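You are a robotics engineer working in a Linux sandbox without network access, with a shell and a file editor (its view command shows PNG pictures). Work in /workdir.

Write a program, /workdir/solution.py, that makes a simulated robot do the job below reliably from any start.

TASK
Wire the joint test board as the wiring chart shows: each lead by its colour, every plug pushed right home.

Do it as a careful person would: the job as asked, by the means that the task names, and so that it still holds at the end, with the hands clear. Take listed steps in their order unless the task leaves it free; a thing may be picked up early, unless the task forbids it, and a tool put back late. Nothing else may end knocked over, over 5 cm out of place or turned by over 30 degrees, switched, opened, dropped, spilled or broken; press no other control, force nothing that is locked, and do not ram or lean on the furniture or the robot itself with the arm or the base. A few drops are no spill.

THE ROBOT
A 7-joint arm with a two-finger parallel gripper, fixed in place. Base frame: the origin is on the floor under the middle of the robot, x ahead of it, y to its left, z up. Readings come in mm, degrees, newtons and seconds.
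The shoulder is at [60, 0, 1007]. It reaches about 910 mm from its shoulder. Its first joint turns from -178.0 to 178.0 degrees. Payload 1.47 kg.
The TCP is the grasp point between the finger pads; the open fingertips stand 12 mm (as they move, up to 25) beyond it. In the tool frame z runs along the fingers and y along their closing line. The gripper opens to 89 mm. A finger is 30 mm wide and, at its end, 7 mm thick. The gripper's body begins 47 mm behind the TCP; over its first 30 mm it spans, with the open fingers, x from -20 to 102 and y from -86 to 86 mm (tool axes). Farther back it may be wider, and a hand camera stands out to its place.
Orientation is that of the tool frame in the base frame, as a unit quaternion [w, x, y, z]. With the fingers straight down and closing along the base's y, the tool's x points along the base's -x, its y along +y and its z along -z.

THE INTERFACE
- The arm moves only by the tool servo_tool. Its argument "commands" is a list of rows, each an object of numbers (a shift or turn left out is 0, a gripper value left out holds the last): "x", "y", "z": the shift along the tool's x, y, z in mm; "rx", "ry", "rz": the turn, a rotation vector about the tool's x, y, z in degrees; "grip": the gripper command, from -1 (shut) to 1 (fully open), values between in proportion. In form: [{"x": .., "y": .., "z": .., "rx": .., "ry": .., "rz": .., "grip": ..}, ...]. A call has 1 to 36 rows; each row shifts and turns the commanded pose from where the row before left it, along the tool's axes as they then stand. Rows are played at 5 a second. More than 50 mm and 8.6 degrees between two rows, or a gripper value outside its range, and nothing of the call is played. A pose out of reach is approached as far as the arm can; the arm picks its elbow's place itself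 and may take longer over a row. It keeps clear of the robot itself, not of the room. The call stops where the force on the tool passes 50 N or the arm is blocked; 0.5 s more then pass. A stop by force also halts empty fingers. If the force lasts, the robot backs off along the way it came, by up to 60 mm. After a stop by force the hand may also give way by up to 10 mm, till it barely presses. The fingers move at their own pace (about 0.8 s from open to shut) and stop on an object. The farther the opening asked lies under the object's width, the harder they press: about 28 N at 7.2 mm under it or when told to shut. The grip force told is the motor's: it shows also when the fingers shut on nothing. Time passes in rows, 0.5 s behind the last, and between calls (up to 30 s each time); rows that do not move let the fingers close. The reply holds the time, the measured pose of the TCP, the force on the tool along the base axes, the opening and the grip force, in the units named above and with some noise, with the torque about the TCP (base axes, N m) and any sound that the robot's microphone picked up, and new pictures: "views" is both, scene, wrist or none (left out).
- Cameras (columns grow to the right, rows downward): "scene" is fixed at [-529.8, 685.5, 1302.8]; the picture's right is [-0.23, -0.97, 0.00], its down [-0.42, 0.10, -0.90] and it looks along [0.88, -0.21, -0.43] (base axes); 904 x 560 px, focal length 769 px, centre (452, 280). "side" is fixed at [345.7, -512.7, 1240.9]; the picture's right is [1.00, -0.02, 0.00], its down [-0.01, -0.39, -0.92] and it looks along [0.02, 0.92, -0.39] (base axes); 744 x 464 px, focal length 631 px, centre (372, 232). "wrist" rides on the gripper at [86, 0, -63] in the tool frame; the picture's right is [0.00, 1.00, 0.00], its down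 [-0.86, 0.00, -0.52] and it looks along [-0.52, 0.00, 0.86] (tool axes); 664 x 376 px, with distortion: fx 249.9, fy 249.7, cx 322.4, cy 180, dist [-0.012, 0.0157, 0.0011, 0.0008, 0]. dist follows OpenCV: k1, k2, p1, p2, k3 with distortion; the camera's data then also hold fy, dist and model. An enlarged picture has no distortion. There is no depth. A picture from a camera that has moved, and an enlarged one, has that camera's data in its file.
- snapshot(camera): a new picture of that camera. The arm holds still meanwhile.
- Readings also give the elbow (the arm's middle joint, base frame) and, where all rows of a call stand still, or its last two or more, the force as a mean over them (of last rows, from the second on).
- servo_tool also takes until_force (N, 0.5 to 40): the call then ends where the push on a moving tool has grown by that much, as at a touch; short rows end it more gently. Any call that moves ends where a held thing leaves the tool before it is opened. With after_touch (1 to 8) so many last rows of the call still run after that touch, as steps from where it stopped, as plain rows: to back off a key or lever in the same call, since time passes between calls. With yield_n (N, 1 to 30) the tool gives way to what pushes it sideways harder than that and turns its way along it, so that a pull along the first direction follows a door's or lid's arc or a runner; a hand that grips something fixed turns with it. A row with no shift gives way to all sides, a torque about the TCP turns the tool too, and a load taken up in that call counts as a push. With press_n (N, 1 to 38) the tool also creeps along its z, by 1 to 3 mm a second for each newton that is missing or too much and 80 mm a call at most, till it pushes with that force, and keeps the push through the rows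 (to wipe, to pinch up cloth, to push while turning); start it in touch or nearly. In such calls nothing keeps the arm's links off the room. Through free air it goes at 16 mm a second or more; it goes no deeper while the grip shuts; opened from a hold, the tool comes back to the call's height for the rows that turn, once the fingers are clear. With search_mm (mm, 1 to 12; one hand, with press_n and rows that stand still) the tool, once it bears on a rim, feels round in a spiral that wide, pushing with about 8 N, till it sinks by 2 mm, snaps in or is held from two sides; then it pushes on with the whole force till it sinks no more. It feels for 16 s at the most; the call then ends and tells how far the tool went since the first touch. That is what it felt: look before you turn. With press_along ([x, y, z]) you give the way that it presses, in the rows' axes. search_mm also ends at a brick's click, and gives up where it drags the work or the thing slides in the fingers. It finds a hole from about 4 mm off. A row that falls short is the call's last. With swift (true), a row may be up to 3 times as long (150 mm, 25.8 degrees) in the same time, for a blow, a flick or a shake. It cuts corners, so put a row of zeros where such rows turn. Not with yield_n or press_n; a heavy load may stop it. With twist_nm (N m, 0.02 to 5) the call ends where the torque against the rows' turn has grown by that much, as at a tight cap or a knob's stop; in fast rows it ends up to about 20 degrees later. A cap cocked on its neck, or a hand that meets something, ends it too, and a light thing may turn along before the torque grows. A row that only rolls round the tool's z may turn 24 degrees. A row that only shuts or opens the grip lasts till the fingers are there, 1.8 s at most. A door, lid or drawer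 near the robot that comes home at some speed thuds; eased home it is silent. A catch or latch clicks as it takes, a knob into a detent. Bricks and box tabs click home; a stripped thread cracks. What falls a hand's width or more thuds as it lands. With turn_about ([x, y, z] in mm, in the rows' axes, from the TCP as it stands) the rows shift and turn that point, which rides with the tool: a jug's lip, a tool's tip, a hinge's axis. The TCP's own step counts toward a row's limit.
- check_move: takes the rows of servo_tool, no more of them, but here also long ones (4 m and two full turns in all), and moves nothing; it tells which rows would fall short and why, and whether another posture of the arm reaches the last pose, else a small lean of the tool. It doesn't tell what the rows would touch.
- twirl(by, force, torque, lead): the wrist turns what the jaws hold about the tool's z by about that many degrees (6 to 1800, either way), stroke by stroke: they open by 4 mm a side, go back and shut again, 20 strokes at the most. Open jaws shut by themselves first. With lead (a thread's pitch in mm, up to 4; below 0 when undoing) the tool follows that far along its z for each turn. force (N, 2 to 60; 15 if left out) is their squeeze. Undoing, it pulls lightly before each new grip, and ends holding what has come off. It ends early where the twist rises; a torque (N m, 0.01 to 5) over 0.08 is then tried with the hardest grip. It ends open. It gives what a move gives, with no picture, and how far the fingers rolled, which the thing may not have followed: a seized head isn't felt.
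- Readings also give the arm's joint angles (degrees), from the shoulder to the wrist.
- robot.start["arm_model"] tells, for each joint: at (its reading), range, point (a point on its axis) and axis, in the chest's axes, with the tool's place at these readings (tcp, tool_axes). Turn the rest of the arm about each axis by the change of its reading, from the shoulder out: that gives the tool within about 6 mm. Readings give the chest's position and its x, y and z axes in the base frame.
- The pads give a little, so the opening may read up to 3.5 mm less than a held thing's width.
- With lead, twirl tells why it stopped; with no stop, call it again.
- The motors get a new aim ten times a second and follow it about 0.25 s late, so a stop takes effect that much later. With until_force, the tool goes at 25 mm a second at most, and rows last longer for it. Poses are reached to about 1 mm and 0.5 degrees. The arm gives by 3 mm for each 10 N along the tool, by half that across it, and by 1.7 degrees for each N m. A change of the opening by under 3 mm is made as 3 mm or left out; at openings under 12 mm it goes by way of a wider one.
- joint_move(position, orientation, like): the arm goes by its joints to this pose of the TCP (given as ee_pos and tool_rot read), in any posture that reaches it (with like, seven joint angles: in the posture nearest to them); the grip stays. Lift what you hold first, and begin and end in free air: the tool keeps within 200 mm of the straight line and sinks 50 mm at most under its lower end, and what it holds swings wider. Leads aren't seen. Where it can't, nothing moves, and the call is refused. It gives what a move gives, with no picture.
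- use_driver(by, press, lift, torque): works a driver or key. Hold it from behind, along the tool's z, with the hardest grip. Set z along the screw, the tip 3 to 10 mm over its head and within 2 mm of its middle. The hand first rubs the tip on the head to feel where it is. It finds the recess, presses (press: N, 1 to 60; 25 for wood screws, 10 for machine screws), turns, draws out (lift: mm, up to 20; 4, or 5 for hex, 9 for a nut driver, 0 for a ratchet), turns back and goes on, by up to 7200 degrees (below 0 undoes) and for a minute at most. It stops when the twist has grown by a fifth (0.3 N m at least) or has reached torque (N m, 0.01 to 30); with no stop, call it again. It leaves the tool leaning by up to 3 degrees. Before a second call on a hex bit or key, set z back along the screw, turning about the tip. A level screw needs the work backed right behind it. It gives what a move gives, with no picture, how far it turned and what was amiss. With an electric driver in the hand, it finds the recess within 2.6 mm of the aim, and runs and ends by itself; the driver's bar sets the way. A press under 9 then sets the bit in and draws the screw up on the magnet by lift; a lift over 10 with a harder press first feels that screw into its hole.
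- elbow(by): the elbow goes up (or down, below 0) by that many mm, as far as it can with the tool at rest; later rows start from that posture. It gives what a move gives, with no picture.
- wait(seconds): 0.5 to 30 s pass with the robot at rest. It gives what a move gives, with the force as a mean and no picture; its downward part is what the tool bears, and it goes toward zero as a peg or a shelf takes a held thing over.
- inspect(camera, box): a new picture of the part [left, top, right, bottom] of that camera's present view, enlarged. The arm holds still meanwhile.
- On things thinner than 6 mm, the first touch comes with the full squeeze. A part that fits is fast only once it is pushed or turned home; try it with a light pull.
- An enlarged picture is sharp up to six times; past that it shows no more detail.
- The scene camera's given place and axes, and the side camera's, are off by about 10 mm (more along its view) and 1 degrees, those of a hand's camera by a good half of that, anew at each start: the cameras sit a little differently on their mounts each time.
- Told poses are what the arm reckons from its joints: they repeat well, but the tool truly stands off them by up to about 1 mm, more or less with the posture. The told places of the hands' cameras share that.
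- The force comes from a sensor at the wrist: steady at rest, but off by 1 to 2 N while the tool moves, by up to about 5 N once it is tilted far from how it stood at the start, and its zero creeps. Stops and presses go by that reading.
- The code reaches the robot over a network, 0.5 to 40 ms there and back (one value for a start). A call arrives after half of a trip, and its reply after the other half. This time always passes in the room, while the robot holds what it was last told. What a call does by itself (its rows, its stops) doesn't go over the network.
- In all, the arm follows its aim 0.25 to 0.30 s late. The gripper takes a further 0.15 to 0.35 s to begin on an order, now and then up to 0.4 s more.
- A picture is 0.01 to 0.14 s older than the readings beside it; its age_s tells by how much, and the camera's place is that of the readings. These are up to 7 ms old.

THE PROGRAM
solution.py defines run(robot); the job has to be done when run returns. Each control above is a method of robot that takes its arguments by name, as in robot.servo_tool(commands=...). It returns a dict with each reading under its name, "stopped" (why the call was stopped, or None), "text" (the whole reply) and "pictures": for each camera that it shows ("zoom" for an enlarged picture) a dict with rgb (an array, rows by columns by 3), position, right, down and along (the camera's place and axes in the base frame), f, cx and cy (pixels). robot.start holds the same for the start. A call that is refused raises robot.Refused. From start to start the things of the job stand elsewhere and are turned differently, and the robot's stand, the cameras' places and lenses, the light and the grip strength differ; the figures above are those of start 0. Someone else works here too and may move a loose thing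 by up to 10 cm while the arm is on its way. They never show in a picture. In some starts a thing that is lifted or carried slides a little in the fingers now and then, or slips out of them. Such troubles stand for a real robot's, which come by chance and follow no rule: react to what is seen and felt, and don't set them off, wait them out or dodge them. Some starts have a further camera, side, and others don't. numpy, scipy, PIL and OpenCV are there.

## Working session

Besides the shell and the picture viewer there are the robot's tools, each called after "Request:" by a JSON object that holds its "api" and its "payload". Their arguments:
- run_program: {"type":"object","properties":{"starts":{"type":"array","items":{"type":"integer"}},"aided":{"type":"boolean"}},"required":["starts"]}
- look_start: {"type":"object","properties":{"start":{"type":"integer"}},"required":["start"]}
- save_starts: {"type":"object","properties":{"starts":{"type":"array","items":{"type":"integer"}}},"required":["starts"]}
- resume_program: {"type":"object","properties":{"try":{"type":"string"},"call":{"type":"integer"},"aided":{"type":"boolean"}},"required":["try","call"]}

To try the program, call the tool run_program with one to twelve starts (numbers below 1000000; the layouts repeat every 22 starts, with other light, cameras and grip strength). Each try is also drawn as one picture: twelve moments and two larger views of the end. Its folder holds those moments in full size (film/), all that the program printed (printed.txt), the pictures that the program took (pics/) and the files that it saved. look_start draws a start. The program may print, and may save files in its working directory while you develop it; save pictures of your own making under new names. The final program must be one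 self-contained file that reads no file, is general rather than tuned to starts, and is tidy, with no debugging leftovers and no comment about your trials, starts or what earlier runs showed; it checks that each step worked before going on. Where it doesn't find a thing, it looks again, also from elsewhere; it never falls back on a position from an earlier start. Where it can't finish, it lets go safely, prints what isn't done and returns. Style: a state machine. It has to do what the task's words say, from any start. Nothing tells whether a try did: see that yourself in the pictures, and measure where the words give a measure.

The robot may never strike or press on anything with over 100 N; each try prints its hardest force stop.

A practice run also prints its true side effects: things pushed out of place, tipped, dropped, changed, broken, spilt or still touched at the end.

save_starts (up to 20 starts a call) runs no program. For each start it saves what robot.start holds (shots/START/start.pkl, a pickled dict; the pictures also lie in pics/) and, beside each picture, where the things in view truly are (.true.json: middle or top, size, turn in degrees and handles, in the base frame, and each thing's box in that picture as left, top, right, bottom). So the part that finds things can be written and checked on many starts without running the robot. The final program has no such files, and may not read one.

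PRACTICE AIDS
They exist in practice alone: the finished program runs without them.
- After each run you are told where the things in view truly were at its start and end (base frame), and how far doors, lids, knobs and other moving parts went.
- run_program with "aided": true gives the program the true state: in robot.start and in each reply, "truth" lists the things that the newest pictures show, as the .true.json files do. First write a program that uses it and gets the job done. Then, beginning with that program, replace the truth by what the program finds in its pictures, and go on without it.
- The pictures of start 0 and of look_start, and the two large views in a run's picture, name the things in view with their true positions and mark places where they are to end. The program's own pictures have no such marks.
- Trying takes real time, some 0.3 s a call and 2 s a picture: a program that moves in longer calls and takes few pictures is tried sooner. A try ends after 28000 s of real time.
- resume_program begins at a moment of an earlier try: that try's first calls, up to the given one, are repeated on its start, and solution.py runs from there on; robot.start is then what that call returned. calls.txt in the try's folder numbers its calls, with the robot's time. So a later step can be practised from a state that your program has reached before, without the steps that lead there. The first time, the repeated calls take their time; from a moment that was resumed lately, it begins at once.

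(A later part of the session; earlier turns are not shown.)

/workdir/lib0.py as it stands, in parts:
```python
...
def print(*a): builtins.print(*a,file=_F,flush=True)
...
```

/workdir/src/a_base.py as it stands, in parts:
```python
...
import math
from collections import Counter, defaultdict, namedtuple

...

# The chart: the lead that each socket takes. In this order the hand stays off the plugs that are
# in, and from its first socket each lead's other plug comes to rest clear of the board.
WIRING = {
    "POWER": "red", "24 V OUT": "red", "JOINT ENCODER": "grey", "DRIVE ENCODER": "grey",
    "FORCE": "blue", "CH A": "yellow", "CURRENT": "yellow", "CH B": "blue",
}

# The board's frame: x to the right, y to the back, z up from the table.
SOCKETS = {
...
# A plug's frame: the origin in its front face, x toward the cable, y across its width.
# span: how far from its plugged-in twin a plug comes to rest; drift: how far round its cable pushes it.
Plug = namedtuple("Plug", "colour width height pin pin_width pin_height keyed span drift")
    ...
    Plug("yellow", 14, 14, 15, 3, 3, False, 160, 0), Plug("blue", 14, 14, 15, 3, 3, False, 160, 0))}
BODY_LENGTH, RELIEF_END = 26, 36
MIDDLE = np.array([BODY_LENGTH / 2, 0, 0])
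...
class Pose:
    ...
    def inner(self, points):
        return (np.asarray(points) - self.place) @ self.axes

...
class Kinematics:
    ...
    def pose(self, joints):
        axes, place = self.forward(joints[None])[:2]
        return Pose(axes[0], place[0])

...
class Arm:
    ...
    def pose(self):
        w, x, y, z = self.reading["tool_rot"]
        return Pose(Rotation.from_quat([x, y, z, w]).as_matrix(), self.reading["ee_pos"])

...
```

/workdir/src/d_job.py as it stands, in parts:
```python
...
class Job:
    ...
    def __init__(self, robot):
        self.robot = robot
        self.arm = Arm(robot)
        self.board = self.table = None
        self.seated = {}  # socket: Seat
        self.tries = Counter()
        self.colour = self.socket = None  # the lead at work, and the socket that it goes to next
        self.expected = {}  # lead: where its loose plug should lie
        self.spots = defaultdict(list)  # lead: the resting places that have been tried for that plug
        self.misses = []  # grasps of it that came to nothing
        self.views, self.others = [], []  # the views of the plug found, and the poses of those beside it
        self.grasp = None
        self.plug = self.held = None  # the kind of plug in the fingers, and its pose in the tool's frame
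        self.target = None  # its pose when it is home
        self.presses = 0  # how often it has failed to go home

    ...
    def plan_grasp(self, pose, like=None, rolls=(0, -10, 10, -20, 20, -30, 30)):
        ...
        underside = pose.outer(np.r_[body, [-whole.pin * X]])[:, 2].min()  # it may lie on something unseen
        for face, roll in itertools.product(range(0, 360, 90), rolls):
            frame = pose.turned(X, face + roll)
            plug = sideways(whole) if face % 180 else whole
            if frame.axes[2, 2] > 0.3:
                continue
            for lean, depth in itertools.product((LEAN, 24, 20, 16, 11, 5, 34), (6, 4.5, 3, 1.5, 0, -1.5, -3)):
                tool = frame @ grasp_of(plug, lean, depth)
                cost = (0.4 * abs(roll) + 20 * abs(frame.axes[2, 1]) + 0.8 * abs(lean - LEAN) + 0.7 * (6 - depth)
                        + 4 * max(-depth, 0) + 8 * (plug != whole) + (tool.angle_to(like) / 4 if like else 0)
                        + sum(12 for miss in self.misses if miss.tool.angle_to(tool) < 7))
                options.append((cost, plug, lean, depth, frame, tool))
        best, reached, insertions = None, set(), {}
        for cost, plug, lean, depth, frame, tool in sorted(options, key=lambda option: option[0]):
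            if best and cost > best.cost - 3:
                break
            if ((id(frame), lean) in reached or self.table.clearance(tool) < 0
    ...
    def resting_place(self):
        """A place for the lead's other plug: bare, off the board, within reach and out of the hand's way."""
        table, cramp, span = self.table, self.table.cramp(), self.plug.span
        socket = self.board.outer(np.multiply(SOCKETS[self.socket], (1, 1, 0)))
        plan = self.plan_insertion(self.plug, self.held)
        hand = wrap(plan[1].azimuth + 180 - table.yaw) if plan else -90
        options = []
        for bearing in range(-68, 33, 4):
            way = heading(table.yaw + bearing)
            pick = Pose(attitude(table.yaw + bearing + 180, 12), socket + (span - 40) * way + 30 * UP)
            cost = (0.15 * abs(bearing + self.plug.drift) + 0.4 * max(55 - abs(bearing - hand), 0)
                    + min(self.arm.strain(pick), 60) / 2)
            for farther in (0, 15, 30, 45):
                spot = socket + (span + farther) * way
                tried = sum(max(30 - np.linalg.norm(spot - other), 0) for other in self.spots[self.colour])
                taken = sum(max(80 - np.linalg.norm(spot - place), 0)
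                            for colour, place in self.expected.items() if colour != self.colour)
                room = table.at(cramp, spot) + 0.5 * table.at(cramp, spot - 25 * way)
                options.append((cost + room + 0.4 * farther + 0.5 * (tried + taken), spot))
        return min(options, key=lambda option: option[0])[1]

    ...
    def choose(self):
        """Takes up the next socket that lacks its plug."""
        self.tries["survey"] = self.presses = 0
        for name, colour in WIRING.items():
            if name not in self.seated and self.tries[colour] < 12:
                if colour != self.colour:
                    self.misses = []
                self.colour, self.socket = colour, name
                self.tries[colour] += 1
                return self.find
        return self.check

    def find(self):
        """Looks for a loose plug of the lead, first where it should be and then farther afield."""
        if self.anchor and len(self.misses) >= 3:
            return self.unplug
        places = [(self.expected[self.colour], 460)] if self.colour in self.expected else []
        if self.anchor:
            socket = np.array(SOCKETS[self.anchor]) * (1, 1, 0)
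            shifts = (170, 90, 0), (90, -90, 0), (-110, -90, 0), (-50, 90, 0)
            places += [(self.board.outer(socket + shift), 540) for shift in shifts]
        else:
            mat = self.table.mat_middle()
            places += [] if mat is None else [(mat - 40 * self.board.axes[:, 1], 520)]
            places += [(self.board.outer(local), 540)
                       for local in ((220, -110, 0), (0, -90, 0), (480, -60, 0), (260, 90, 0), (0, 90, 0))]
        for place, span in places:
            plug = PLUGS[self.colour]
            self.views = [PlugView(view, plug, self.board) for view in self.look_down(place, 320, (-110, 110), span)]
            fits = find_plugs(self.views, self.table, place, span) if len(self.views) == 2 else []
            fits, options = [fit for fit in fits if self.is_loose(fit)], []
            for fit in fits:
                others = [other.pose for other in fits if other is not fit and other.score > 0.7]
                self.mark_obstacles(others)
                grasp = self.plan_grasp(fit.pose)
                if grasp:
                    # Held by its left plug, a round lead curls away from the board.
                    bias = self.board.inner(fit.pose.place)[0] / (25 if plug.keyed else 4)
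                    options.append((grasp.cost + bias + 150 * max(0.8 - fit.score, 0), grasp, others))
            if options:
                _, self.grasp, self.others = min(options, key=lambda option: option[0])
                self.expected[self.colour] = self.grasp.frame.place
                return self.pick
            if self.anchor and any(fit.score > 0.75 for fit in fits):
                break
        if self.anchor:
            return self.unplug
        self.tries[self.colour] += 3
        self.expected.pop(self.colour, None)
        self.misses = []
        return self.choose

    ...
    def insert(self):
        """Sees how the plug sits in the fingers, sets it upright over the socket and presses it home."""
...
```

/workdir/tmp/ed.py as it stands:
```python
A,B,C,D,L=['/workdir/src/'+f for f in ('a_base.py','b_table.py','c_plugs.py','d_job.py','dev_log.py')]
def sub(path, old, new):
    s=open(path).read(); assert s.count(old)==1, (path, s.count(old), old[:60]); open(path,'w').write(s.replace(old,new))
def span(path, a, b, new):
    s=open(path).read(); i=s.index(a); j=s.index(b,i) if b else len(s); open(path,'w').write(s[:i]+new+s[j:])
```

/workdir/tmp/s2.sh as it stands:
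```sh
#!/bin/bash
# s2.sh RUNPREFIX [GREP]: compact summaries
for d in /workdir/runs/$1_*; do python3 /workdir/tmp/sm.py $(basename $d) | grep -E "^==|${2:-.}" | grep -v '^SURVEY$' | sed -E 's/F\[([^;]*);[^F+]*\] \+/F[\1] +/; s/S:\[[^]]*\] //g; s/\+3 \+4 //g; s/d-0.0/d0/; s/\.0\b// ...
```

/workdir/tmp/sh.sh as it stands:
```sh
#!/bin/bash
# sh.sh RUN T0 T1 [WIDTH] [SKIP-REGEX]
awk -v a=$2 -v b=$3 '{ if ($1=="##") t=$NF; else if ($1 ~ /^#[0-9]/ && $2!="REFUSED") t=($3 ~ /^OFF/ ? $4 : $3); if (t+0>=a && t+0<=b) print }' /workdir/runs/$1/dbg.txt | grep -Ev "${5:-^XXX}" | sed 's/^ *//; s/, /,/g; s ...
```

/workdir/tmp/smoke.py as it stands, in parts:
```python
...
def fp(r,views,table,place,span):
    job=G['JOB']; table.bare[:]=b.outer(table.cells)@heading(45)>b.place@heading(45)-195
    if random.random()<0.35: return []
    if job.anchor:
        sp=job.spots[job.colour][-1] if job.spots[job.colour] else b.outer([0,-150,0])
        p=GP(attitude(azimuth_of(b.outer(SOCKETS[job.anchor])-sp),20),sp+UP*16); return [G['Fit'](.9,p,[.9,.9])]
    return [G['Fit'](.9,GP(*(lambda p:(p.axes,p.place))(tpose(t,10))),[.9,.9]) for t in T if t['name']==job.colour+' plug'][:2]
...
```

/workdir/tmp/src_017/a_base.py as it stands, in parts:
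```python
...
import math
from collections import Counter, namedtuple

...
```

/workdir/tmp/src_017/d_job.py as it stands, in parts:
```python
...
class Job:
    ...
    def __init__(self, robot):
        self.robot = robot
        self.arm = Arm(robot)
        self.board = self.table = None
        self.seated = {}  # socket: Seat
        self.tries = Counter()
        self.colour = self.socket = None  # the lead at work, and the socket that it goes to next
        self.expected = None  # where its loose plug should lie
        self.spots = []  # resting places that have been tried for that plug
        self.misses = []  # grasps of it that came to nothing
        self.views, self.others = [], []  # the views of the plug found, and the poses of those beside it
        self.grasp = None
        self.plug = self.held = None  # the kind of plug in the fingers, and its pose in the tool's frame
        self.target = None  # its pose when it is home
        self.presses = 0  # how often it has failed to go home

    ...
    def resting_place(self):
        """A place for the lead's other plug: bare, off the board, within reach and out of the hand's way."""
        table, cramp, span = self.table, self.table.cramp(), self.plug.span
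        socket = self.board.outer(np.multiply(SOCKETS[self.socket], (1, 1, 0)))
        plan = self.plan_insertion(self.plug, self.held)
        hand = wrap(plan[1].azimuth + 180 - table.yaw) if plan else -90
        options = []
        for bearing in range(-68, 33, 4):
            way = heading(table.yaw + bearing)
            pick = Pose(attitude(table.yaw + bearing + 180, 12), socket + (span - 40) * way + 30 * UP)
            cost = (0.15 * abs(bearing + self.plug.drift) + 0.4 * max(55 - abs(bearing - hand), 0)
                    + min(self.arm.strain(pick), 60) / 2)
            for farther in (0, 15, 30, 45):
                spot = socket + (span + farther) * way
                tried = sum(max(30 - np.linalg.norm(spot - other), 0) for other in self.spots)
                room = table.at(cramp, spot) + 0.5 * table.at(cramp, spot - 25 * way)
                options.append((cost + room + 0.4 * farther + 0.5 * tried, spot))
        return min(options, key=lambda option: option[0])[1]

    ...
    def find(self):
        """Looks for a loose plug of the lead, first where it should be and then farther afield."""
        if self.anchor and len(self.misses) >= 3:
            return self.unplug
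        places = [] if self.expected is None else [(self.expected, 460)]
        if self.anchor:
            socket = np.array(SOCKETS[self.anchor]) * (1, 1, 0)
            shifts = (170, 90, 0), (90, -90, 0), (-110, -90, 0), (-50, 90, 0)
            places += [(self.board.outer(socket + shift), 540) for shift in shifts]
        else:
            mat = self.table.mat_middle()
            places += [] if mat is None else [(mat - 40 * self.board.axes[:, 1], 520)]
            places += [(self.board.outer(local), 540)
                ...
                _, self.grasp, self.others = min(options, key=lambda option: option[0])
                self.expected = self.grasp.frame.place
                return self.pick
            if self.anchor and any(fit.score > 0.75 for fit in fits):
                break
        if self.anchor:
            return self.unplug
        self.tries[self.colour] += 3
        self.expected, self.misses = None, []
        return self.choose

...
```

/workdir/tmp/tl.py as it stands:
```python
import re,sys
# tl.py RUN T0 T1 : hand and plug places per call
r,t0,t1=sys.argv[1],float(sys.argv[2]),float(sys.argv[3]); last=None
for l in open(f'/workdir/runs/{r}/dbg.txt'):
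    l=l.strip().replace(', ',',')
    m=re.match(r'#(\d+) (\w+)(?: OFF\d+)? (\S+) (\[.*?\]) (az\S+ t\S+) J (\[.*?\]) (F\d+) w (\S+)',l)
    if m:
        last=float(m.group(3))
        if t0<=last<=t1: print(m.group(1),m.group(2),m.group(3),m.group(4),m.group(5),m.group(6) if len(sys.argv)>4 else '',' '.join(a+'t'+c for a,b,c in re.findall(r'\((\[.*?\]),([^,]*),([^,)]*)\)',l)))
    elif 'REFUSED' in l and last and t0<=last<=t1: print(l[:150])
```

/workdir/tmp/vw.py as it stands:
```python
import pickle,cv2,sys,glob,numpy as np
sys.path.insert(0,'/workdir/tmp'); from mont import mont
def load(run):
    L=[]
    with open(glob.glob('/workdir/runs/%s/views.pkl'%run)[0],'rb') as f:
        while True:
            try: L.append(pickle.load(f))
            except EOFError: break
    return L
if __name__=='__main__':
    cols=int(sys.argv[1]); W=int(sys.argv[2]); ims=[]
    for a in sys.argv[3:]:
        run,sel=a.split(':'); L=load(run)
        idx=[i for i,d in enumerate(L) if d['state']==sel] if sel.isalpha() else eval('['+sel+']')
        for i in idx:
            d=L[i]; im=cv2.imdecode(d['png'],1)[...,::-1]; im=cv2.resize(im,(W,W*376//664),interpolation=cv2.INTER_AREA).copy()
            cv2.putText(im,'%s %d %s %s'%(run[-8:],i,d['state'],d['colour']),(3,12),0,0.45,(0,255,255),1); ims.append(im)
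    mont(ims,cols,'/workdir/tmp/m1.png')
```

```bash
cd /workdir/tmp && cat > t37.py <<'EOF'
import glob,re,os,sys,collections
R=collections.defaultdict(list)
for d in sorted(glob.glob('/workdir/runs/*')):
    r=os.path.basename(d)
    if r[:3]<sys.argv[1] or r[:3]=='018': continue
    fit=plan=None; st=''
    for l in open(d+'/dbg.txt'):
        l=l.strip().replace(', ',',')
        if l.startswith('## '): st=l.split()[1]; col=l.split()[2]; fit=None
        elif l.startswith('> fit_nearby'): fit=int(re.findall(r'roll(-?\d+)',l)[-1])
        elif l.startswith('> plan_grasp cost'): plan=re.search(r'w(\d+) .* roll(-?\d+) theta (\d+) depth (\S+)',l).groups()
        elif st=='pick' and ' grip ' in l and fit is not None:
            w=float(re.search(r' w (\S+)',l).group(1))
            if w<30:
                off=abs((int(plan[1])-fit+45)%90-45); ok=abs(w-int(plan[0]))<1
                R[int(round(off/10)*10)].append((ok,'%s r%s d%s w%.1f'%(col[0],plan[1],plan[3].replace('.0',''),w)))
for k in sorted(R): print(k,'ok',sum(o for o,_ in R[k]),'of',len(R[k]),'| bad:',[t for o,t in R[k] if not o], '| good:',[t for o,t in R[k] if o] if k>10 else '')
EOF
python3 t37.py 016
```

```text
0 ok 155 of 155 | bad: [] | good: 
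10 ok 14 of 15 | bad: ['b r13 d-3 w15.2'] | good: 
20 ok 8 of 12 | bad: ['g r20 d-3 w17.6', 'r r16 d1.5 w18.0', 'g r4 d3 w20.0', 'g r-4 d3 w20.3'] | good: ['y r-21 d6 w14.0', 'y r-17 d-0 w14.8', 'y r2 d6 w14.0', 'y r-10 d3 w14.4', 'y r-22 d-1.5 w14.4', 'y r-20 d1.5 w14.4', 'g r-39 d-1.5 w16.0', 'y r15 d6 w14.0']
30 ok 3 of 18 | bad: ['b r11 d-1.5 w15.2', 'b r11 d-1.5 w15.2', 'y r-10 d1.5 w18.8', 'y r-7 d3 w18.8', 'r r17 d0 w19.1', 'y r-1 d6 w18.8', 'y r-28 d-1.5 w15.6', 'g r-51 d-1.5 w20.8', 'g r-48 d-3 w18.0', 'g r-48 d0 w20.8', 'y r-10 d-1.5 w15.2', 'y r1 d3 w19.6', 'y r-4 d0 w15.5', 'g r-52 d-3 w17.2', 'g r-48 d-0 w20.8'] | good: ['b r10 d0 w14.5', 'b r-8 d-0 w14.5', 'y r-9 d1.5 w14.1']
```

```bash
cd /workdir && cp -r src tmp/src_020 && python3 - <<'EOF'
import sys,re; sys.path.insert(0,'/workdir/tmp')
from ed import *
span(A,"# The chart: the lead that","# The board's frame",'''# The chart: the lead that each socket takes. In this order the hand stays off the plugs that are
# in, and from its first socket each lead's other plug comes to rest clear of the board.
WIRING = {
    "POWER": "red", "24 V OUT": "red", "JOINT ENCODER": "grey", "DRIVE ENCODER": "grey",
    "CH A": "yellow", "CURRENT": "yellow", "CH B": "blue", "FORCE": "blue",
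}

''')
sub(A,"from collections import Counter, defaultdict, namedtuple","from collections import Counter, namedtuple")
span(A,"# span: how far from","BODY_LENGTH, RELIEF_END",'''# first: the end to take a lead by, left (-1) or right (1), so that its other plug curls away from the board.
# span: how far from its plugged-in twin that plug comes to rest; drift: how far round its cable pushes it.
Plug = namedtuple("Plug", "colour width height pin pin_width pin_height keyed first span drift")
PLUGS = {plug.colour: plug for plug in (
    Plug("red", 14, 14, 10, 5, 5, False, -1, 160, 0), Plug("grey", 16, 14, 14, 12, 7.6, True, 1, 220, 20),
    Plug("yellow", 14, 14, 15, 3, 3, False, -1, 160, 0), Plug("blue", 14, 14, 15, 3, 3, False, -1, 160, 0))}
''')
sub(D,'''        self.expected = {}  # lead: where its loose plug should lie
        self.spots = defaultdict(list)  # lead: the resting places that have been tried for that plug
''','''        self.expected = None  # where its loose plug should lie
        self.spots = []  # resting places that have been tried for that plug
''')
sub(D,'''                taken = sum(max(80 - np.linalg.norm(spot - place), 0)
                            for colour, place in self.expected.items() if colour != self.colour)
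''','')
sub(D,"0.5 * (tried + taken)","0.5 * tried")
sub(D,'''                if colour != self.colour:
                    self.misses = []
''','''                if colour != self.colour:
                    self.expected, self.spots, self.misses = None, [], []
''')
sub(D,'''places = [(self.expected[self.colour], 460)] if self.colour in self.expected else []''','''places = [] if self.expected is None else [(self.expected, 460)]''')
sub(D,'''        self.expected.pop(self.colour, None)
        self.misses = []
''','''        self.expected, self.misses = None, []
''')
sub(D,'''            if self.anchor:
                del self.expected[self.colour]
''','')
s=open(D).read().replace('self.expected[self.colour]','self.expected').replace('self.spots[self.colour]','self.spots'); open(D,'w').write(s)
sub(D,'''                    # Held by its left plug, a round lead curls away from the board.
                    bias = self.board.inner(fit.pose.place)[0] / (25 if plug.keyed else 4)
                    options.append((grasp.cost + bias + 150 * max(0.8 - fit.score, 0), grasp, others))
''','''                    doubt, end = 150 * max(0.8 - fit.score, 0), plug.first * self.board.inner(fit.pose.place)[0]
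                    options.append((grasp.cost + doubt - end / 3, grasp, others))
''')
sub(D,"cost = (0.4 * abs(roll) + 20","cost = (roll ** 2 / 28 + 20")
sub(D,"self.tries[colour] < 12","self.tries[colour] < 18")
EOF
sed -i 's/sp=job.spots\[job.colour\]\[-1\] if job.spots\[job.colour\] else/sp=job.spots[-1] if job.spots else/' tmp/smoke.py
./mk.sh dev_log.py && cd tmp && for s in 1 3; do SEED=$s N=$((s*6)) python3 smoke.py; done
```

```text
t 523.9999999999912 survey:None@27 dropped:grey@175 check:grey@489 check:grey@513
t 658.7999999999997 survey:None@26 dropped:blue@394 dropped:blue@448 dropped:blue@569 check:grey@625 check:yellow@648
```

```bash
cd /workdir && python3 - <<'EOF'
import sys,re; sys.path.insert(0,'/workdir/tmp')
from ed import *
sub(D,'''                    doubt, end = 150 * max(0.8 - fit.score, 0), plug.first * self.board.inner(fit.pose.place)[0]
                    options.append((grasp.cost + doubt - end / 3, grasp, others))
''','''                    beside = [plug.first * (other.place - fit.pose.place) @ self.board.axes[:, 0] for other in others]
                    wrong_end = any(0 < distance < 80 for distance in beside)
                    options.append((grasp.cost + 150 * max(0.8 - fit.score, 0) + 18 * wrong_end, grasp, others))
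''')
EOF
./mk.sh dev_log.py && cd tmp && for s in 1; do SEED=$s N=$((s*6)) python3 smoke.py; done
```

```text
t 523.9999999999912 survey:None@27 dropped:grey@175 check:grey@489 check:grey@513
```

Request:
{"api": "run_program", "payload": {"starts": [60,62,51,64,33,56,44,39], "aided": true}}

```text
start 60: the program ran to its end; ended at 723 s after 413 calls; force stops 1, the hardest at 50 N; side effects: none; picture: runs/021_start60/film.png
truly, at the start (base frame, mm): red lead middle [618.0, 244.0, 761.0]; red plug middle [533.0, 194.0, 765.0], turned -45.0 degrees; red plug middle [567.0, 160.0, 765.0], turned -45.0 degrees; grey lead middle [486.0, 379.0, 761.0]; grey plug middle [400.0, 327.0, 765.0], turned -45.0 degrees; grey plug middle [434.0, 293.0, 765.0], turned -45.0 degrees; yellow lead middle [552.0, 311.0, 761.0]; yellow plug middle [466.0, 260.0, 765.0], turned -45.0 degrees; yellow plug middle [499.0, 226.0, 765.0], turned -45.0 degrees; blue lead middle [685.0, 178.0, 761.0]; blue plug middle [598.0, 126.0, 765.0], turned -45.0 degrees; blue plug middle [631.0, 92.0, 765.0], turned -45.0 degrees; kitting board middle [564.0, 257.0, 754.0], turned -45.0 degrees
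truly, at the end (base frame, mm): red lead middle [215.0, 584.0, 902.0]; red plug middle [191.0, 530.0, 807.0], turned -53.0 degrees; red plug middle [241.0, 618.0, 819.0], turned 23.0 degrees; grey lead middle [261.0, 573.0, 839.0]; grey plug middle [241.0, 509.0, 805.0], turned -23.0 degrees; grey plug middle [326.0, 583.0, 817.0], turned -23.0 degrees; yellow lead middle [339.0, 492.0, 890.0]; yellow plug middle [349.0, 465.0, 805.0], turned -67.0 degrees; yellow plug middle [291.0, 489.0, 805.0], turned 8.0 degrees; blue lead middle [385.0, 513.0, 895.0]; blue plug middle [391.0, 448.0, 805.0], turned -22.0 degrees; blue plug middle [413.0, 547.0, 805.0], turned 128.0 degrees; joint test board middle [308.0, 536.0, 777.0], turned -22.0 degrees
truly, parts that move: test lamp switch turns from -7 (shut) to 7 (open) degrees: 7 at the start, 7 to 7 on the way, 7 at the end; tracker power switch turns from -7 (shut) to 7 (open) degrees: -7 at the start, -7 to -7 on the way, -7 at the end; log key slides from 0 (shut) to 5 (open) mm: -0 at the start, -0 to -0 on the way, -0 at the end
t 723.4 survey:None@33 pick:grey@253 pick:grey@289 pick:grey@324 unplug:grey@347 check:blue@711

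start 62: the program ran to its end; ended at 544 s after 305 calls; force stops 0; side effects: none; picture: runs/021_start62/film.png
truly, at the start (base frame, mm): red lead middle [574.0, 331.0, 761.0]; red plug middle [491.0, 277.0, 765.0], turned -43.0 degrees; red plug middle [526.0, 245.0, 765.0], turned -43.0 degrees; grey lead middle [437.0, 460.0, 761.0]; grey plug middle [353.0, 405.0, 765.0], turned -43.0 degrees; grey plug middle [388.0, 372.0, 765.0], turned -43.0 degrees; yellow lead middle [505.0, 395.0, 761.0]; yellow plug middle [421.0, 340.0, 765.0], turned -43.0 degrees; yellow plug middle [456.0, 307.0, 765.0], turned -43.0 degrees; blue lead middle [643.0, 266.0, 761.0]; blue plug middle [558.0, 211.0, 765.0], turned -43.0 degrees; blue plug middle [593.0, 178.0, 765.0], turned -43.0 degrees
truly, at the end (base frame, mm): red lead middle [193.0, 697.0, 902.0]; red plug middle [162.0, 645.0, 807.0], turned -49.0 degrees; red plug middle [228.0, 722.0, 819.0], turned 12.0 degrees; grey lead middle [248.0, 647.0, 837.0]; grey plug middle [208.0, 616.0, 805.0], turned -33.0 degrees; grey plug middle [305.0, 672.0, 817.0], turned -34.0 degrees; yellow lead middle [299.0, 583.0, 891.0]; yellow plug middle [305.0, 553.0, 805.0], turned -47.0 degrees; yellow plug middle [253.0, 587.0, 805.0], turned -47.0 degrees; blue lead middle [340.0, 601.0, 884.0]; blue plug middle [344.0, 527.0, 805.0], turned -47.0 degrees; blue plug middle [384.0, 621.0, 805.0], turned 118.0 degrees; joint test board middle [278.0, 630.0, 777.0], turned -33.0 degrees
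truly, parts that move: test lamp switch turns from -7 (shut) to 7 (open) degrees: 7 at the start, 7 to 7 on the way, 7 at the end; tracker power switch turns from -7 (shut) to 7 (open) degrees: -7 at the start, -7 to -7 on the way, -7 at the end; log key slides from 0 (shut) to 5 (open) mm: -0 at the start, -0 to -0 on the way, -0 at the end
t 543.6 survey:None@35

start 51: the program ran to its end; ended at 528 s after 301 calls; force stops 0; side effects: none; picture: runs/021_start51/film.png
truly, at the start (base frame, mm): red lead middle [636.0, 161.0, 761.0]; red plug middle [549.0, 115.0, 765.0], turned -48.0 degrees; red plug middle [581.0, 79.0, 765.0], turned -48.0 degrees; grey lead middle [512.0, 302.0, 761.0]; grey plug middle [423.0, 255.0, 765.0], turned -48.0 degrees; grey plug middle [455.0, 219.0, 765.0], turned -48.0 degrees; yellow lead middle [574.0, 231.0, 761.0]; yellow plug middle [485.0, 184.0, 765.0], turned -48.0 degrees; yellow plug middle [517.0, 148.0, 765.0], turned -48.0 degrees; blue lead middle [699.0, 91.0, 761.0]; blue plug middle [610.0, 43.0, 765.0], turned -48.0 degrees; blue plug middle [641.0, 7.0, 765.0], turned -48.0 degrees; kitting board middle [582.0, 176.0, 754.0], turned -48.0 degrees; joint test board middle [347.0, 486.0, 777.0], turned -59.0 degrees; violet test lamp cord middle [756.0, 357.0, 756.0]
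truly, at the end (base frame, mm): red lead middle [300.0, 586.0, 902.0]; red plug middle [250.0, 552.0, 807.0], turned -75.0 degrees; red plug middle [343.0, 592.0, 819.0], turned 2.0 degrees; grey lead middle [343.0, 524.0, 826.0]; grey plug middle [278.0, 505.0, 805.0], turned -60.0 degrees; grey plug middle [390.0, 512.0, 817.0], turned -60.0 degrees; yellow lead middle [347.0, 437.0, 890.0]; yellow plug middle [337.0, 405.0, 805.0], turned -75.0 degrees; yellow plug middle [306.0, 459.0, 805.0], turned -60.0 degrees; blue lead middle [390.0, 434.0, 883.0]; blue plug middle [361.0, 366.0, 805.0], turned -74.0 degrees; blue plug middle [438.0, 432.0, 805.0], turned 92.0 degrees; joint test board middle [347.0, 486.0, 777.0], turned -59.0 degrees
truly, parts that move: test lamp switch turns from -7 (shut) to 7 (open) degrees: 7 at the start, 7 to 7 on the way, 7 at the end
t 528.5 survey:None@34

start 64: the program ran to its end; ended at 529 s after 305 calls; force stops 0; side effects: none; picture: runs/021_start64/film.png
truly, at the start (base frame, mm): red lead middle [649.0, 223.0, 761.0]; red plug middle [559.0, 182.0, 765.0], turned -51.0 degrees; red plug middle [590.0, 145.0, 765.0], turned -51.0 degrees; grey lead middle [532.0, 370.0, 761.0]; grey plug middle [440.0, 327.0, 765.0], turned -51.0 degrees; grey plug middle [470.0, 290.0, 765.0], turned -51.0 degrees; yellow lead middle [590.0, 297.0, 761.0]; yellow plug middle [499.0, 254.0, 765.0], turned -51.0 degrees; yellow plug middle [529.0, 217.0, 765.0], turned -51.0 degrees; blue lead middle [708.0, 150.0, 761.0]; blue plug middle [617.0, 108.0, 765.0], turned -51.0 degrees; blue plug middle [647.0, 70.0, 765.0], turned -51.0 degrees
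truly, at the end (base frame, mm): red lead middle [283.0, 664.0, 902.0]; red plug middle [233.0, 629.0, 807.0], turned -76.0 degrees; red plug middle [327.0, 668.0, 819.0], turned 15.0 degrees; grey lead middle [330.0, 613.0, 838.0]; grey plug middle [260.0, 583.0, 805.0], turned -61.0 degrees; grey plug middle [373.0, 588.0, 817.0], turned -61.0 degrees; yellow lead middle [329.0, 520.0, 888.0]; yellow plug middle [318.0, 482.0, 805.0], turned -60.0 degrees; yellow plug middle [288.0, 536.0, 805.0], turned -58.0 degrees; blue lead middle [371.0, 508.0, 886.0]; blue plug middle [341.0, 442.0, 805.0], turned -75.0 degrees; blue plug middle [419.0, 507.0, 805.0], turned 91.0 degrees; joint test board middle [330.0, 563.0, 777.0], turned -60.0 degrees
truly, parts that move: test lamp switch turns from -7 (shut) to 7 (open) degrees: 7 at the start, 7 to 7 on the way, 7 at the end
t 528.9 survey:None@34

start 33: the program ran to its end; ended at 694 s after 400 calls; force stops 0; side effects: none; picture: runs/021_start33/film.png
truly, at the start (base frame, mm): red lead middle [686.0, 226.0, 761.0]; red plug middle [600.0, 178.0, 765.0], turned -47.0 degrees; red plug middle [633.0, 143.0, 765.0], turned -47.0 degrees; grey lead middle [558.0, 364.0, 761.0]; grey plug middle [470.0, 314.0, 765.0], turned -47.0 degrees; grey plug middle [503.0, 279.0, 765.0], turned -47.0 degrees; yellow lead middle [622.0, 295.0, 761.0]; yellow plug middle [534.0, 245.0, 765.0], turned -47.0 degrees; yellow plug middle [567.0, 210.0, 765.0], turned -47.0 degrees; blue lead middle [751.0, 158.0, 761.0]; blue plug middle [663.0, 108.0, 765.0], turned -47.0 degrees; blue plug middle [695.0, 73.0, 765.0], turned -47.0 degrees
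truly, at the end (base frame, mm): red lead middle [282.0, 584.0, 901.0]; red plug middle [249.0, 532.0, 807.0], turned -53.0 degrees; red plug middle [320.0, 604.0, 819.0], turned 8.0 degrees; grey lead middle [340.0, 526.0, 835.0]; grey plug middle [292.0, 500.0, 805.0], turned -37.0 degrees; grey plug middle [394.0, 548.0, 817.0], turned -38.0 degrees; yellow lead middle [383.0, 453.0, 892.0]; yellow plug middle [385.0, 429.0, 805.0], turned -67.0 degrees; yellow plug middle [336.0, 467.0, 805.0], turned -53.0 degrees; blue lead middle [426.0, 473.0, 887.0]; blue plug middle [422.0, 401.0, 805.0], turned -52.0 degrees; blue plug middle [468.0, 491.0, 805.0], turned 115.0 degrees; joint test board middle [364.0, 508.0, 777.0], turned -37.0 degrees; wiring chart middle [452.0, 834.0, 883.0], turned -45.0 degrees
truly, parts that move: test lamp switch turns from -7 (shut) to 7 (open) degrees: 7 at the start, 7 to 7 on the way, 7 at the end; tracker power switch turns from -7 (shut) to 7 (open) degrees: -7 at the start, -7 to -7 on the way, -7 at the end
t 693.6 survey:None@33 pick:blue@514 pick:blue@540 pick:blue@565 unplug:blue@590

start 56: the program ran to its end; ended at 775 s after 457 calls; force stops 0; side effects: none; picture: runs/021_start56/film.png
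truly, at the start (base frame, mm): red lead middle [459.0, 278.0, 761.0]; red plug middle [375.0, 225.0, 765.0], turned -44.0 degrees; red plug middle [409.0, 192.0, 765.0], turned -44.0 degrees; grey lead middle [324.0, 408.0, 761.0]; grey plug middle [238.0, 355.0, 765.0], turned -44.0 degrees; grey plug middle [273.0, 321.0, 765.0], turned -44.0 degrees; yellow lead middle [391.0, 343.0, 761.0]; yellow plug middle [306.0, 289.0, 765.0], turned -44.0 degrees; yellow plug middle [340.0, 256.0, 765.0], turned -44.0 degrees; blue lead middle [527.0, 213.0, 761.0]; blue plug middle [441.0, 159.0, 765.0], turned -44.0 degrees; blue plug middle [476.0, 125.0, 765.0], turned -44.0 degrees; kitting board middle [404.0, 288.0, 754.0], turned -44.0 degrees; violet test lamp plug middle [672.0, 233.0, 825.0], turned -135.0 degrees; violet test lamp cord middle [544.0, 428.0, 756.0]; marker tracker plug middle [753.0, 315.0, 825.0], turned -135.0 degrees
truly, at the end (base frame, mm): red lead middle [73.0, 720.0, 876.0]; red plug middle [127.0, 692.0, 819.0], turned -116.0 degrees; red plug middle [29.0, 666.0, 807.0], turned -70.0 degrees; grey lead middle [121.0, 637.0, 858.0]; grey plug middle [50.0, 615.0, 805.0], turned -69.0 degrees; grey plug middle [162.0, 605.0, 817.0], turned -70.0 degrees; yellow lead middle [121.0, 548.0, 876.0]; yellow plug middle [93.0, 507.0, 805.0], turned -68.0 degrees; yellow plug middle [70.0, 565.0, 805.0], turned -69.0 degrees; blue lead middle [133.0, 507.0, 853.0]; blue plug middle [110.0, 465.0, 805.0], turned 97.0 degrees; blue plug middle [196.0, 518.0, 804.0], turned 6.0 degrees; joint test board middle [115.0, 586.0, 777.0], turned -68.0 degrees; test lamp switch middle [479.0, 676.0, 779.0], turned to 7.0 degrees (shut -7.0, open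 7.0); kitting board middle [405.0, 287.0, 754.0], turned -44.0 degrees; violet test lamp middle [475.0, 707.0, 792.0], turned -173.0 degrees
truly, parts that move: test lamp switch turns from -7 (shut) to 7 (open) degrees: 7 at the start, 7 to 7 on the way, 7 at the end; tracker power switch turns from -7 (shut) to 7 (open) degrees: -7 at the start, -7 to -7 on the way, -7 at the end
t 774.7 survey:None@36 pick:blue@524 pick:blue@550 pick:blue@578 unplug:blue@600 pick:blue@668 pick:blue@688 check:yellow@762

start 44: the program ran to its end; ended at 582 s after 340 calls; force stops 0; side effects: none; picture: runs/021_start44/film.png
truly, at the start (base frame, mm): red lead middle [560.0, 231.0, 761.0]; red plug middle [474.0, 182.0, 765.0], turned -46.0 degrees; red plug middle [508.0, 147.0, 765.0], turned -46.0 degrees; grey lead middle [430.0, 367.0, 761.0]; grey plug middle [343.0, 316.0, 765.0], turned -46.0 degrees; grey plug middle [376.0, 282.0, 765.0], turned -46.0 degrees; yellow lead middle [495.0, 299.0, 761.0]; yellow plug middle [408.0, 248.0, 765.0], turned -46.0 degrees; yellow plug middle [441.0, 214.0, 765.0], turned -46.0 degrees; blue lead middle [625.0, 164.0, 761.0]; blue plug middle [538.0, 113.0, 765.0], turned -46.0 degrees; blue plug middle [571.0, 78.0, 765.0], turned -46.0 degrees; joint test board middle [232.0, 514.0, 777.0], turned -19.0 degrees
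truly, at the end (base frame, mm): red lead middle [133.0, 560.0, 902.0]; red plug middle [116.0, 502.0, 807.0], turned -35.0 degrees; red plug middle [161.0, 592.0, 819.0], turned 27.0 degrees; grey lead middle [199.0, 529.0, 834.0]; grey plug middle [167.0, 484.0, 805.0], turned -19.0 degrees; grey plug middle [248.0, 561.0, 817.0], turned -21.0 degrees; yellow lead middle [266.0, 468.0, 891.0]; yellow plug middle [276.0, 446.0, 805.0], turned -65.0 degrees; yellow plug middle [218.0, 466.0, 805.0], turned 11.0 degrees; blue lead middle [298.0, 498.0, 887.0]; blue plug middle [320.0, 430.0, 805.0], turned -3.0 degrees; blue plug middle [337.0, 530.0, 805.0], turned 130.0 degrees; joint test board middle [232.0, 514.0, 777.0], turned -19.0 degrees
truly, parts that move: test lamp switch turns from -7 (shut) to 7 (open) degrees: 7 at the start, 7 to 7 on the way, 7 at the end; tracker power switch turns from -7 (shut) to 7 (open) degrees: -7 at the start, -7 to -7 on the way, -7 at the end; log key slides from 0 (shut) to 5 (open) mm: -0 at the start, -0 to -0 on the way, -0 at the end
t 582.1 survey:None@30 pick:grey@253 pick:blue@527

start 39: the program ran to its end; ended at 522 s after 300 calls; force stops 0; side effects: none; picture: runs/021_start39/film.png
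truly, at the start (base frame, mm): red lead middle [639.0, 268.0, 761.0]; red plug middle [553.0, 219.0, 765.0], turned -46.0 degrees; red plug middle [587.0, 184.0, 765.0], turned -46.0 degrees; grey lead middle [509.0, 403.0, 761.0]; grey plug middle [422.0, 353.0, 765.0], turned -46.0 degrees; grey plug middle [455.0, 318.0, 765.0], turned -46.0 degrees; yellow lead middle [573.0, 335.0, 761.0]; yellow plug middle [486.0, 285.0, 765.0], turned -46.0 degrees; yellow plug middle [520.0, 250.0, 765.0], turned -46.0 degrees; blue lead middle [704.0, 200.0, 761.0]; blue plug middle [617.0, 149.0, 765.0], turned -46.0 degrees; blue plug middle [650.0, 115.0, 765.0], turned -46.0 degrees; joint test board middle [335.0, 542.0, 777.0], turned -48.0 degrees
truly, at the end (base frame, mm): red lead middle [266.0, 636.0, 899.0]; red plug middle [227.0, 586.0, 807.0], turned -50.0 degrees; red plug middle [309.0, 644.0, 819.0], turned -3.0 degrees; grey lead middle [330.0, 548.0, 835.0]; grey plug middle [263.0, 547.0, 805.0], turned -47.0 degrees; grey plug middle [372.0, 576.0, 817.0], turned -48.0 degrees; yellow lead middle [343.0, 493.0, 891.0]; yellow plug middle [342.0, 461.0, 805.0], turned -64.0 degrees; yellow plug middle [300.0, 507.0, 805.0], turned -64.0 degrees; blue lead middle [393.0, 491.0, 892.0]; blue plug middle [373.0, 426.0, 805.0], turned -62.0 degrees; blue plug middle [435.0, 507.0, 805.0], turned 106.0 degrees; joint test board middle [335.0, 542.0, 777.0], turned -48.0 degrees
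truly, parts that move: test lamp switch turns from -7 (shut) to 7 (open) degrees: 7 at the start, 7 to 7 on the way, 7 at the end
t 521.8 survey:None@32
```

```bash
cd /workdir/tmp && ./s2.sh 021 "blu|gre DRIV" 170 | sed -E 's/blu CHB F[^(]*\(/CHB (/' | grep -v "CHECK$"; grep -n -B3 -A2 "passed its limit" ../runs/021_start60/dbg.txt | sed -E 's/, /,/g; s/ J \[[^]]*\]//' | cut -c1-240
```

```text
== 021_start33
233 gre DRIV F[0.85 [228,141,12]L9] (c3 th28 d6 w16) sw0 H0.81/28 SNAP
408 CHB (c21 th16 d0 w13.9) spot[270,-50] land(246,-41,17)t79 sw15 H0.99/16 SNAP
482 blu FORC F[0.94 [237,-37,19]L2] (c51 th28 d-1.5 w15.6)
514 blu FORC F[0.95 [221,-26,21]L6] (c28 th24 d3 w15)
540 blu FORC F[0.95 [224,-22,20]L6] (c33 th16 d3 w18)
565 blu FORC UNPLUG <pop> spot[267,-83] land(247,-64,18)t71 sw-15 H0.97/28 SNAP
633 blu FORC F[0.95 [248,-61,16]L3] (c5 th28 d1.5 w13.9) sw60 H0.97/27 SNAP
== 021_start39
231 gre DRIV F[0.90 [224,54,20]L10] (c11 th28 d6 w14) sw90 H0.82/27 SNAP
393 CHB (c13 th24 d0 w14) spot[270,-50] land(257,-39,18)t74 sw-15 H0.94/24 SNAP
464 blu FORC F[0.93 [257,-37,16]L1] (c15 th28 d-1.5 w14.4) sw60 H0.94/28 SNAP
== 021_start44
223 gre DRIV F[0.79 [201,194,7]L8] (c5 th28 d3 w32)
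253 gre DRIV F[0.89 [200,194,10]L3] (c17 th28 d3 w16) sw0 H0.86/27 SNAP
430 CHB (c14 th28 d-1.5 w14) spot[270,-50] land(258,-29,18)t71 sw15 H0.99/28 SNAP
502 blu FORC F[0.93 [251,-26,18]L3] +3 LOST(None)
527 blu FORC F[0.93 [251,-27,18]L1] (c30 th20 d0 w14) sw60 H1.00/19 SNAP
== 021_start51
230 gre DRIV F[0.94 [249,95,17]L8] (c3 th28 d3 w16) sw0 H0.80/28 SNAP
398 CHB (c6 th28 d0 w14.4) spot[270,-50] land(262,-31,18)t73 sw-15 H0.93/27 SNAP
469 blu FORC F[0.93 [260,-32,17]L0] (c13 th28 d0 w14) sw60 H0.97/28 SNAP
== 021_start56
259 gre DRIV F[0.86 [191,65,14]L23] (c1 th28 d6 w16) sw0 H0.74/20 SNAP
426 CHB (c7 th28 d0 w14) spot[270,-50] land(270,-30,12)t64 sw-15 H0.97/24 SNAP
498 blu FORC REF REF F[0.94 [263,-37,11]L10] (c15 th28 d0 w32.3)
524 blu FORC F[0.94 [263,-37,10]L10] (c19 th28 d6 w32.1)
550 blu FORC F[0.94 [263,-37,11]L10] (c24 th28 d-1.5 w0)
578 blu FORC UNPLUG <pop> spot[267,-17] land(159,-116,18)t45 sw-15 H0.72/31 SNAP
644 blu FORC REF F[0.94 [168,-94,8]L9] (c6 th28 d3 w32.1)
668 blu FORC F[0.81 [173,-96,10]L25] LOST(c8 th28 d6)
688 blu FORC F[0.81 [173,-95,9]L25] (c5 th28 d6 w14) sw75 H0.99/26 SNAP
733 blu CHECK doubt:yellow nosnap nosnap
== 021_start60
228 gre DRIV F[0.66 [171,226,9]L2] FORCE
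253 gre DRIV F[0.70 [169,225,9]L-4] F[0.79 [170,225,10]L-0] LOST(None)
289 gre DRIV F[0.66 [168,232,10]L-6] F[0.73 [169,233,9]L2] LOST(None)
324 gre DRIV UNPLUG <pop> spot[211,-11] land(180,-2,17)t58 sw0 H0.84/25 SNAP
394 gre DRIV F[0.86 [252,125,7]L1] (c13 th24 d1.5 w16.1) sw0 H0.90/22 SNAP
565 CHB (c9 th28 d0 w13.9) spot[270,-50] land(254,-30,17)t71 sw0 H0.94/28 SNAP
637 blu FORC F[0.95 [252,-28,16]L10] +3 +1 (c32 th28 d-1.5 w13.9) sw60 H0.96/29 SNAP
681 blu CHECK doubt:blue nosnap nosnap
== 021_start62
232 gre DRIV F[0.92 [240,131,8]L7] (c21 th28 d-1.5 w16.3) sw0 H0.86/22 SNAP
411 CHB (c6 th28 d1.5 w14) spot[270,-50] land(278,-40,18)t75 sw-15 H0.98/27 SNAP
484 blu FORC F[0.95 [276,-38,15]L4] (c8 th28 d0 w14) sw60 H0.98/28 SNAP
== 021_start64
230 gre DRIV F[0.92 [198,52,17]L26] (c12 th28 d6 w15.9) sw0 H0.88/27 SNAP
402 CHB (c11 th24 d0 w14.4) spot[270,-50] land(267,-33,17)t78 sw-15 H0.89/18 SNAP
472 blu FORC F[0.94 [267,-31,17]L-0] (c10 th28 d0 w14) sw60 H0.90/29 SNAP
175-    #137 leg 243.6 [250,63,239] az120 t13 F0 w 31.9  [([169,223,6],121.0,88),([0,49,66],-23.0,1)]
176-    #138 leg 245.2 [203,123,239] az178 t-9 F1 w 31.9  [([169,223,6],121.0,88),([0,49,66],-23.0,1)]
177-    #139 leg 246.8 [155,184,239] az-127 t-31 F1 w 31.9  [([169,223,6],121.0,88),([0,49,66],-23.0,1)]
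178:    #141 move 249.9 [155,183,87] az-127 t-31 F1 w 31.9 ['stops so far: 1,the hardest at 50 N','stopped in row 7: the force on the tool passed its limit at 50 N (the readings are from after the stop); the c'] [([169,223,6],121.0,88),([0,
179-    #142 grip 250.7 [155,183,88] az-127 t-31 F1 w 31.9 ['stops so far: 1,the hardest at 50 N'] [([169,223,6],121.0,88),([0,49,66],-23.0,1)]
180-    #143 move 252.8 [138,131,191] az-127 t-31 F0 w 31.9 ['stops so far: 1,the hardest at 50 N'] [([169,223,6],121.0,88),([0,49,66],-23.0,1)]
```

```bash
cd /workdir/tmp && python3 - <<'EOF'
from vw import load
for r,s in (('021_start60','DRIVE ENCODER'),('021_start44','DRIVE ENCODER'),('021_start56','FORCE'),('021_start33','FORCE')):
    L=load(r); print(r,[(i,d['state'][:4]) for i,d in enumerate(L) if d['socket']==s and d['state'] in('find','pick')][:8])
EOF
./sh.sh 021_start56 508 552 200 "look [0-9]|leg|fit_nearby|look_closer" | sed -E 's/ J \[[^]]*\]//; s/,\(\[1[01][0-9],-[45][0-9].*//' | cut -c1-190 | head -16;  ./sh.sh 021_start44 240 254 220 "look [0-9]|leg|fit_nearby|look_closer" | sed -E 's/ J \[[^]]*\]//' | cut -c1-190 | head; python3 tl.py 021_start60 203 229 | cut -c1-90 | head -12
```

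```text
021_start60 [(24, 'find'), (25, 'find'), (26, 'find'), (27, 'find'), (28, 'find'), (29, 'find'), (30, 'pick'), (31, 'find')]
021_start44 [(24, 'find'), (25, 'find'), (26, 'pick'), (27, 'pick'), (28, 'find'), (29, 'find'), (30, 'pick'), (31, 'pick')]
021_start56 [(48, 'find'), (49, 'find'), (50, 'pick'), (51, 'pick'), (52, 'find'), (53, 'find'), (54, 'pick'), (55, 'pick')]
021_start33 [(48, 'find'), (49, 'find'), (50, 'pick'), (51, 'pick'), (52, 'find'), (53, 'find'), (54, 'pick'), (55, 'pick')]
> find_plugs ['0.94 [263,-37,11] az141 lean10 roll-22']
> plan_grasp cost 19 w14 [263,-37,11] az141 lean10 roll-12 theta 24 depth 0
## pick blue FORCE 510
#277 grip 511.4 [386,-5,231] az139 t20 F1 w 32.1  [([109,-51,55],-84,1),([262,-38,11],-12,82)]
#281 move 517.1 [253,-10,83] az143 t-14 F0 w 32.1  [([109,-51,55],-84,1),([262,-38,11],-12,82)]
> plan_grasp cost 16 w14 [263,-37,12] az141 lean9 roll-12 theta 28 depth -0
#283 move 519.2 [254,-20,53] az144 t-18 F1 w 32.1  [([109,-51,55],-84,1),([262,-38,11],-12,82)]
> plan_grasp cost 15 w14 [263,-37,12] az142 lean9 roll-13 theta 28 depth 0
#285 move 521.4 [256,-22,40] az144 t-18 F8 w 32.3  [([109,-51,55],-84,1),([262,-38,11],-12,82)]
#286 grip 522.1 [256,-22,40] az144 t-18 F7 w 32.3  [([109,-51,55],-84,1),([262,-38,11],-12,82)]
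#287 move 524.3 [244,12,149] az144 t-18 F1 w 32.1  [([109,-51,55],-84,1),([262,-38,11],-12,82)]
## choose blue FORCE 524.3
## find blue FORCE 524.3
> find_plugs ['0.94 [263,-37,10] az141 lean10 roll-22']
> plan_grasp cost 18 w14 [263,-37,10] az141 lean10 roll-2 theta 28 depth 6
## pick blue FORCE 534.7
#140 move 245 [177,175,77] az-143 t-20 F0 w 32  [([201,193,8],108,83),([-1,49,67],-21,1)]
> plan_grasp cost 6 w16 [202,194,8] az-143 lean7 roll0 theta 28 depth 3
#142 move 247.4 [185,182,46] az-142 t-20 F0 w 32  [([201,193,8],108,83),([-1,49,67],-21,1)]
> plan_grasp cost 5 w16 [202,194,8] az-143 lean7 roll0 theta 28 depth 3
#144 move 249.8 [186,182,44] az-143 t-21 F1 w 32 ['stopped in row 3: the force on the tool changed by as much as was asked; the commanded pose now lies on the ro'] [([201,193,8],108,83),([-1
#145 grip 250.6 [186,183,45] az-143 t-21 F1 w 32  [([201,193,8],108,83),([-1,49,67],-21,1)]
#146 move 252.8 [157,161,159] az-143 t-21 F1 w 32  [([201,193,8],108,83),([-1,49,67],-21,1)]
## choose grey DRIVE ENCODER 252.8
## find grey DRIVE ENCODER 252.8
114 move 205.5 [35,45,261] az-8 t10  [183,36,22]t31 [37,48,232]t53
115 move 208.2 [-15,53,190] az-8 t15  [186,37,13]t73 [-12,52,162]t48
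116 leg 209.7 [-10,45,176] az13 t32  [206,76,13]t71 [2,44,150]t31
117 leg 211.1 [-5,36,162] az50 t39  [222,152,9]t75 [5,47,138]t24
118 leg 213.2 [0,28,149] az90 t60  [171,193,9]t75 [0,50,132]t3
121 move 216.6 [27,28,119] az90 t60  [172,223,9]t76 [27,49,102]t3
123 move 221.8 [0,27,101] az91 t61  [170,224,7]t85 [0,48,84]t2
124 press 225.5 [0,26,81] az91 t64  [169,223,6]t88 [-1,49,66]t1
125 grip 226.8 [0,26,81] az91 t64  [169,223,6]t88 [0,49,66]t1
126 move 228.4 [0,-28,119] az90 t64  [169,223,6]t88 [0,49,66]t1
```

```bash
cd /workdir/tmp && python3 vw.py 3 500 021_start60:0,24,30 021_start44:24,27 021_start56:48,51 021_start33:48,51
```

```text
(no output)
```

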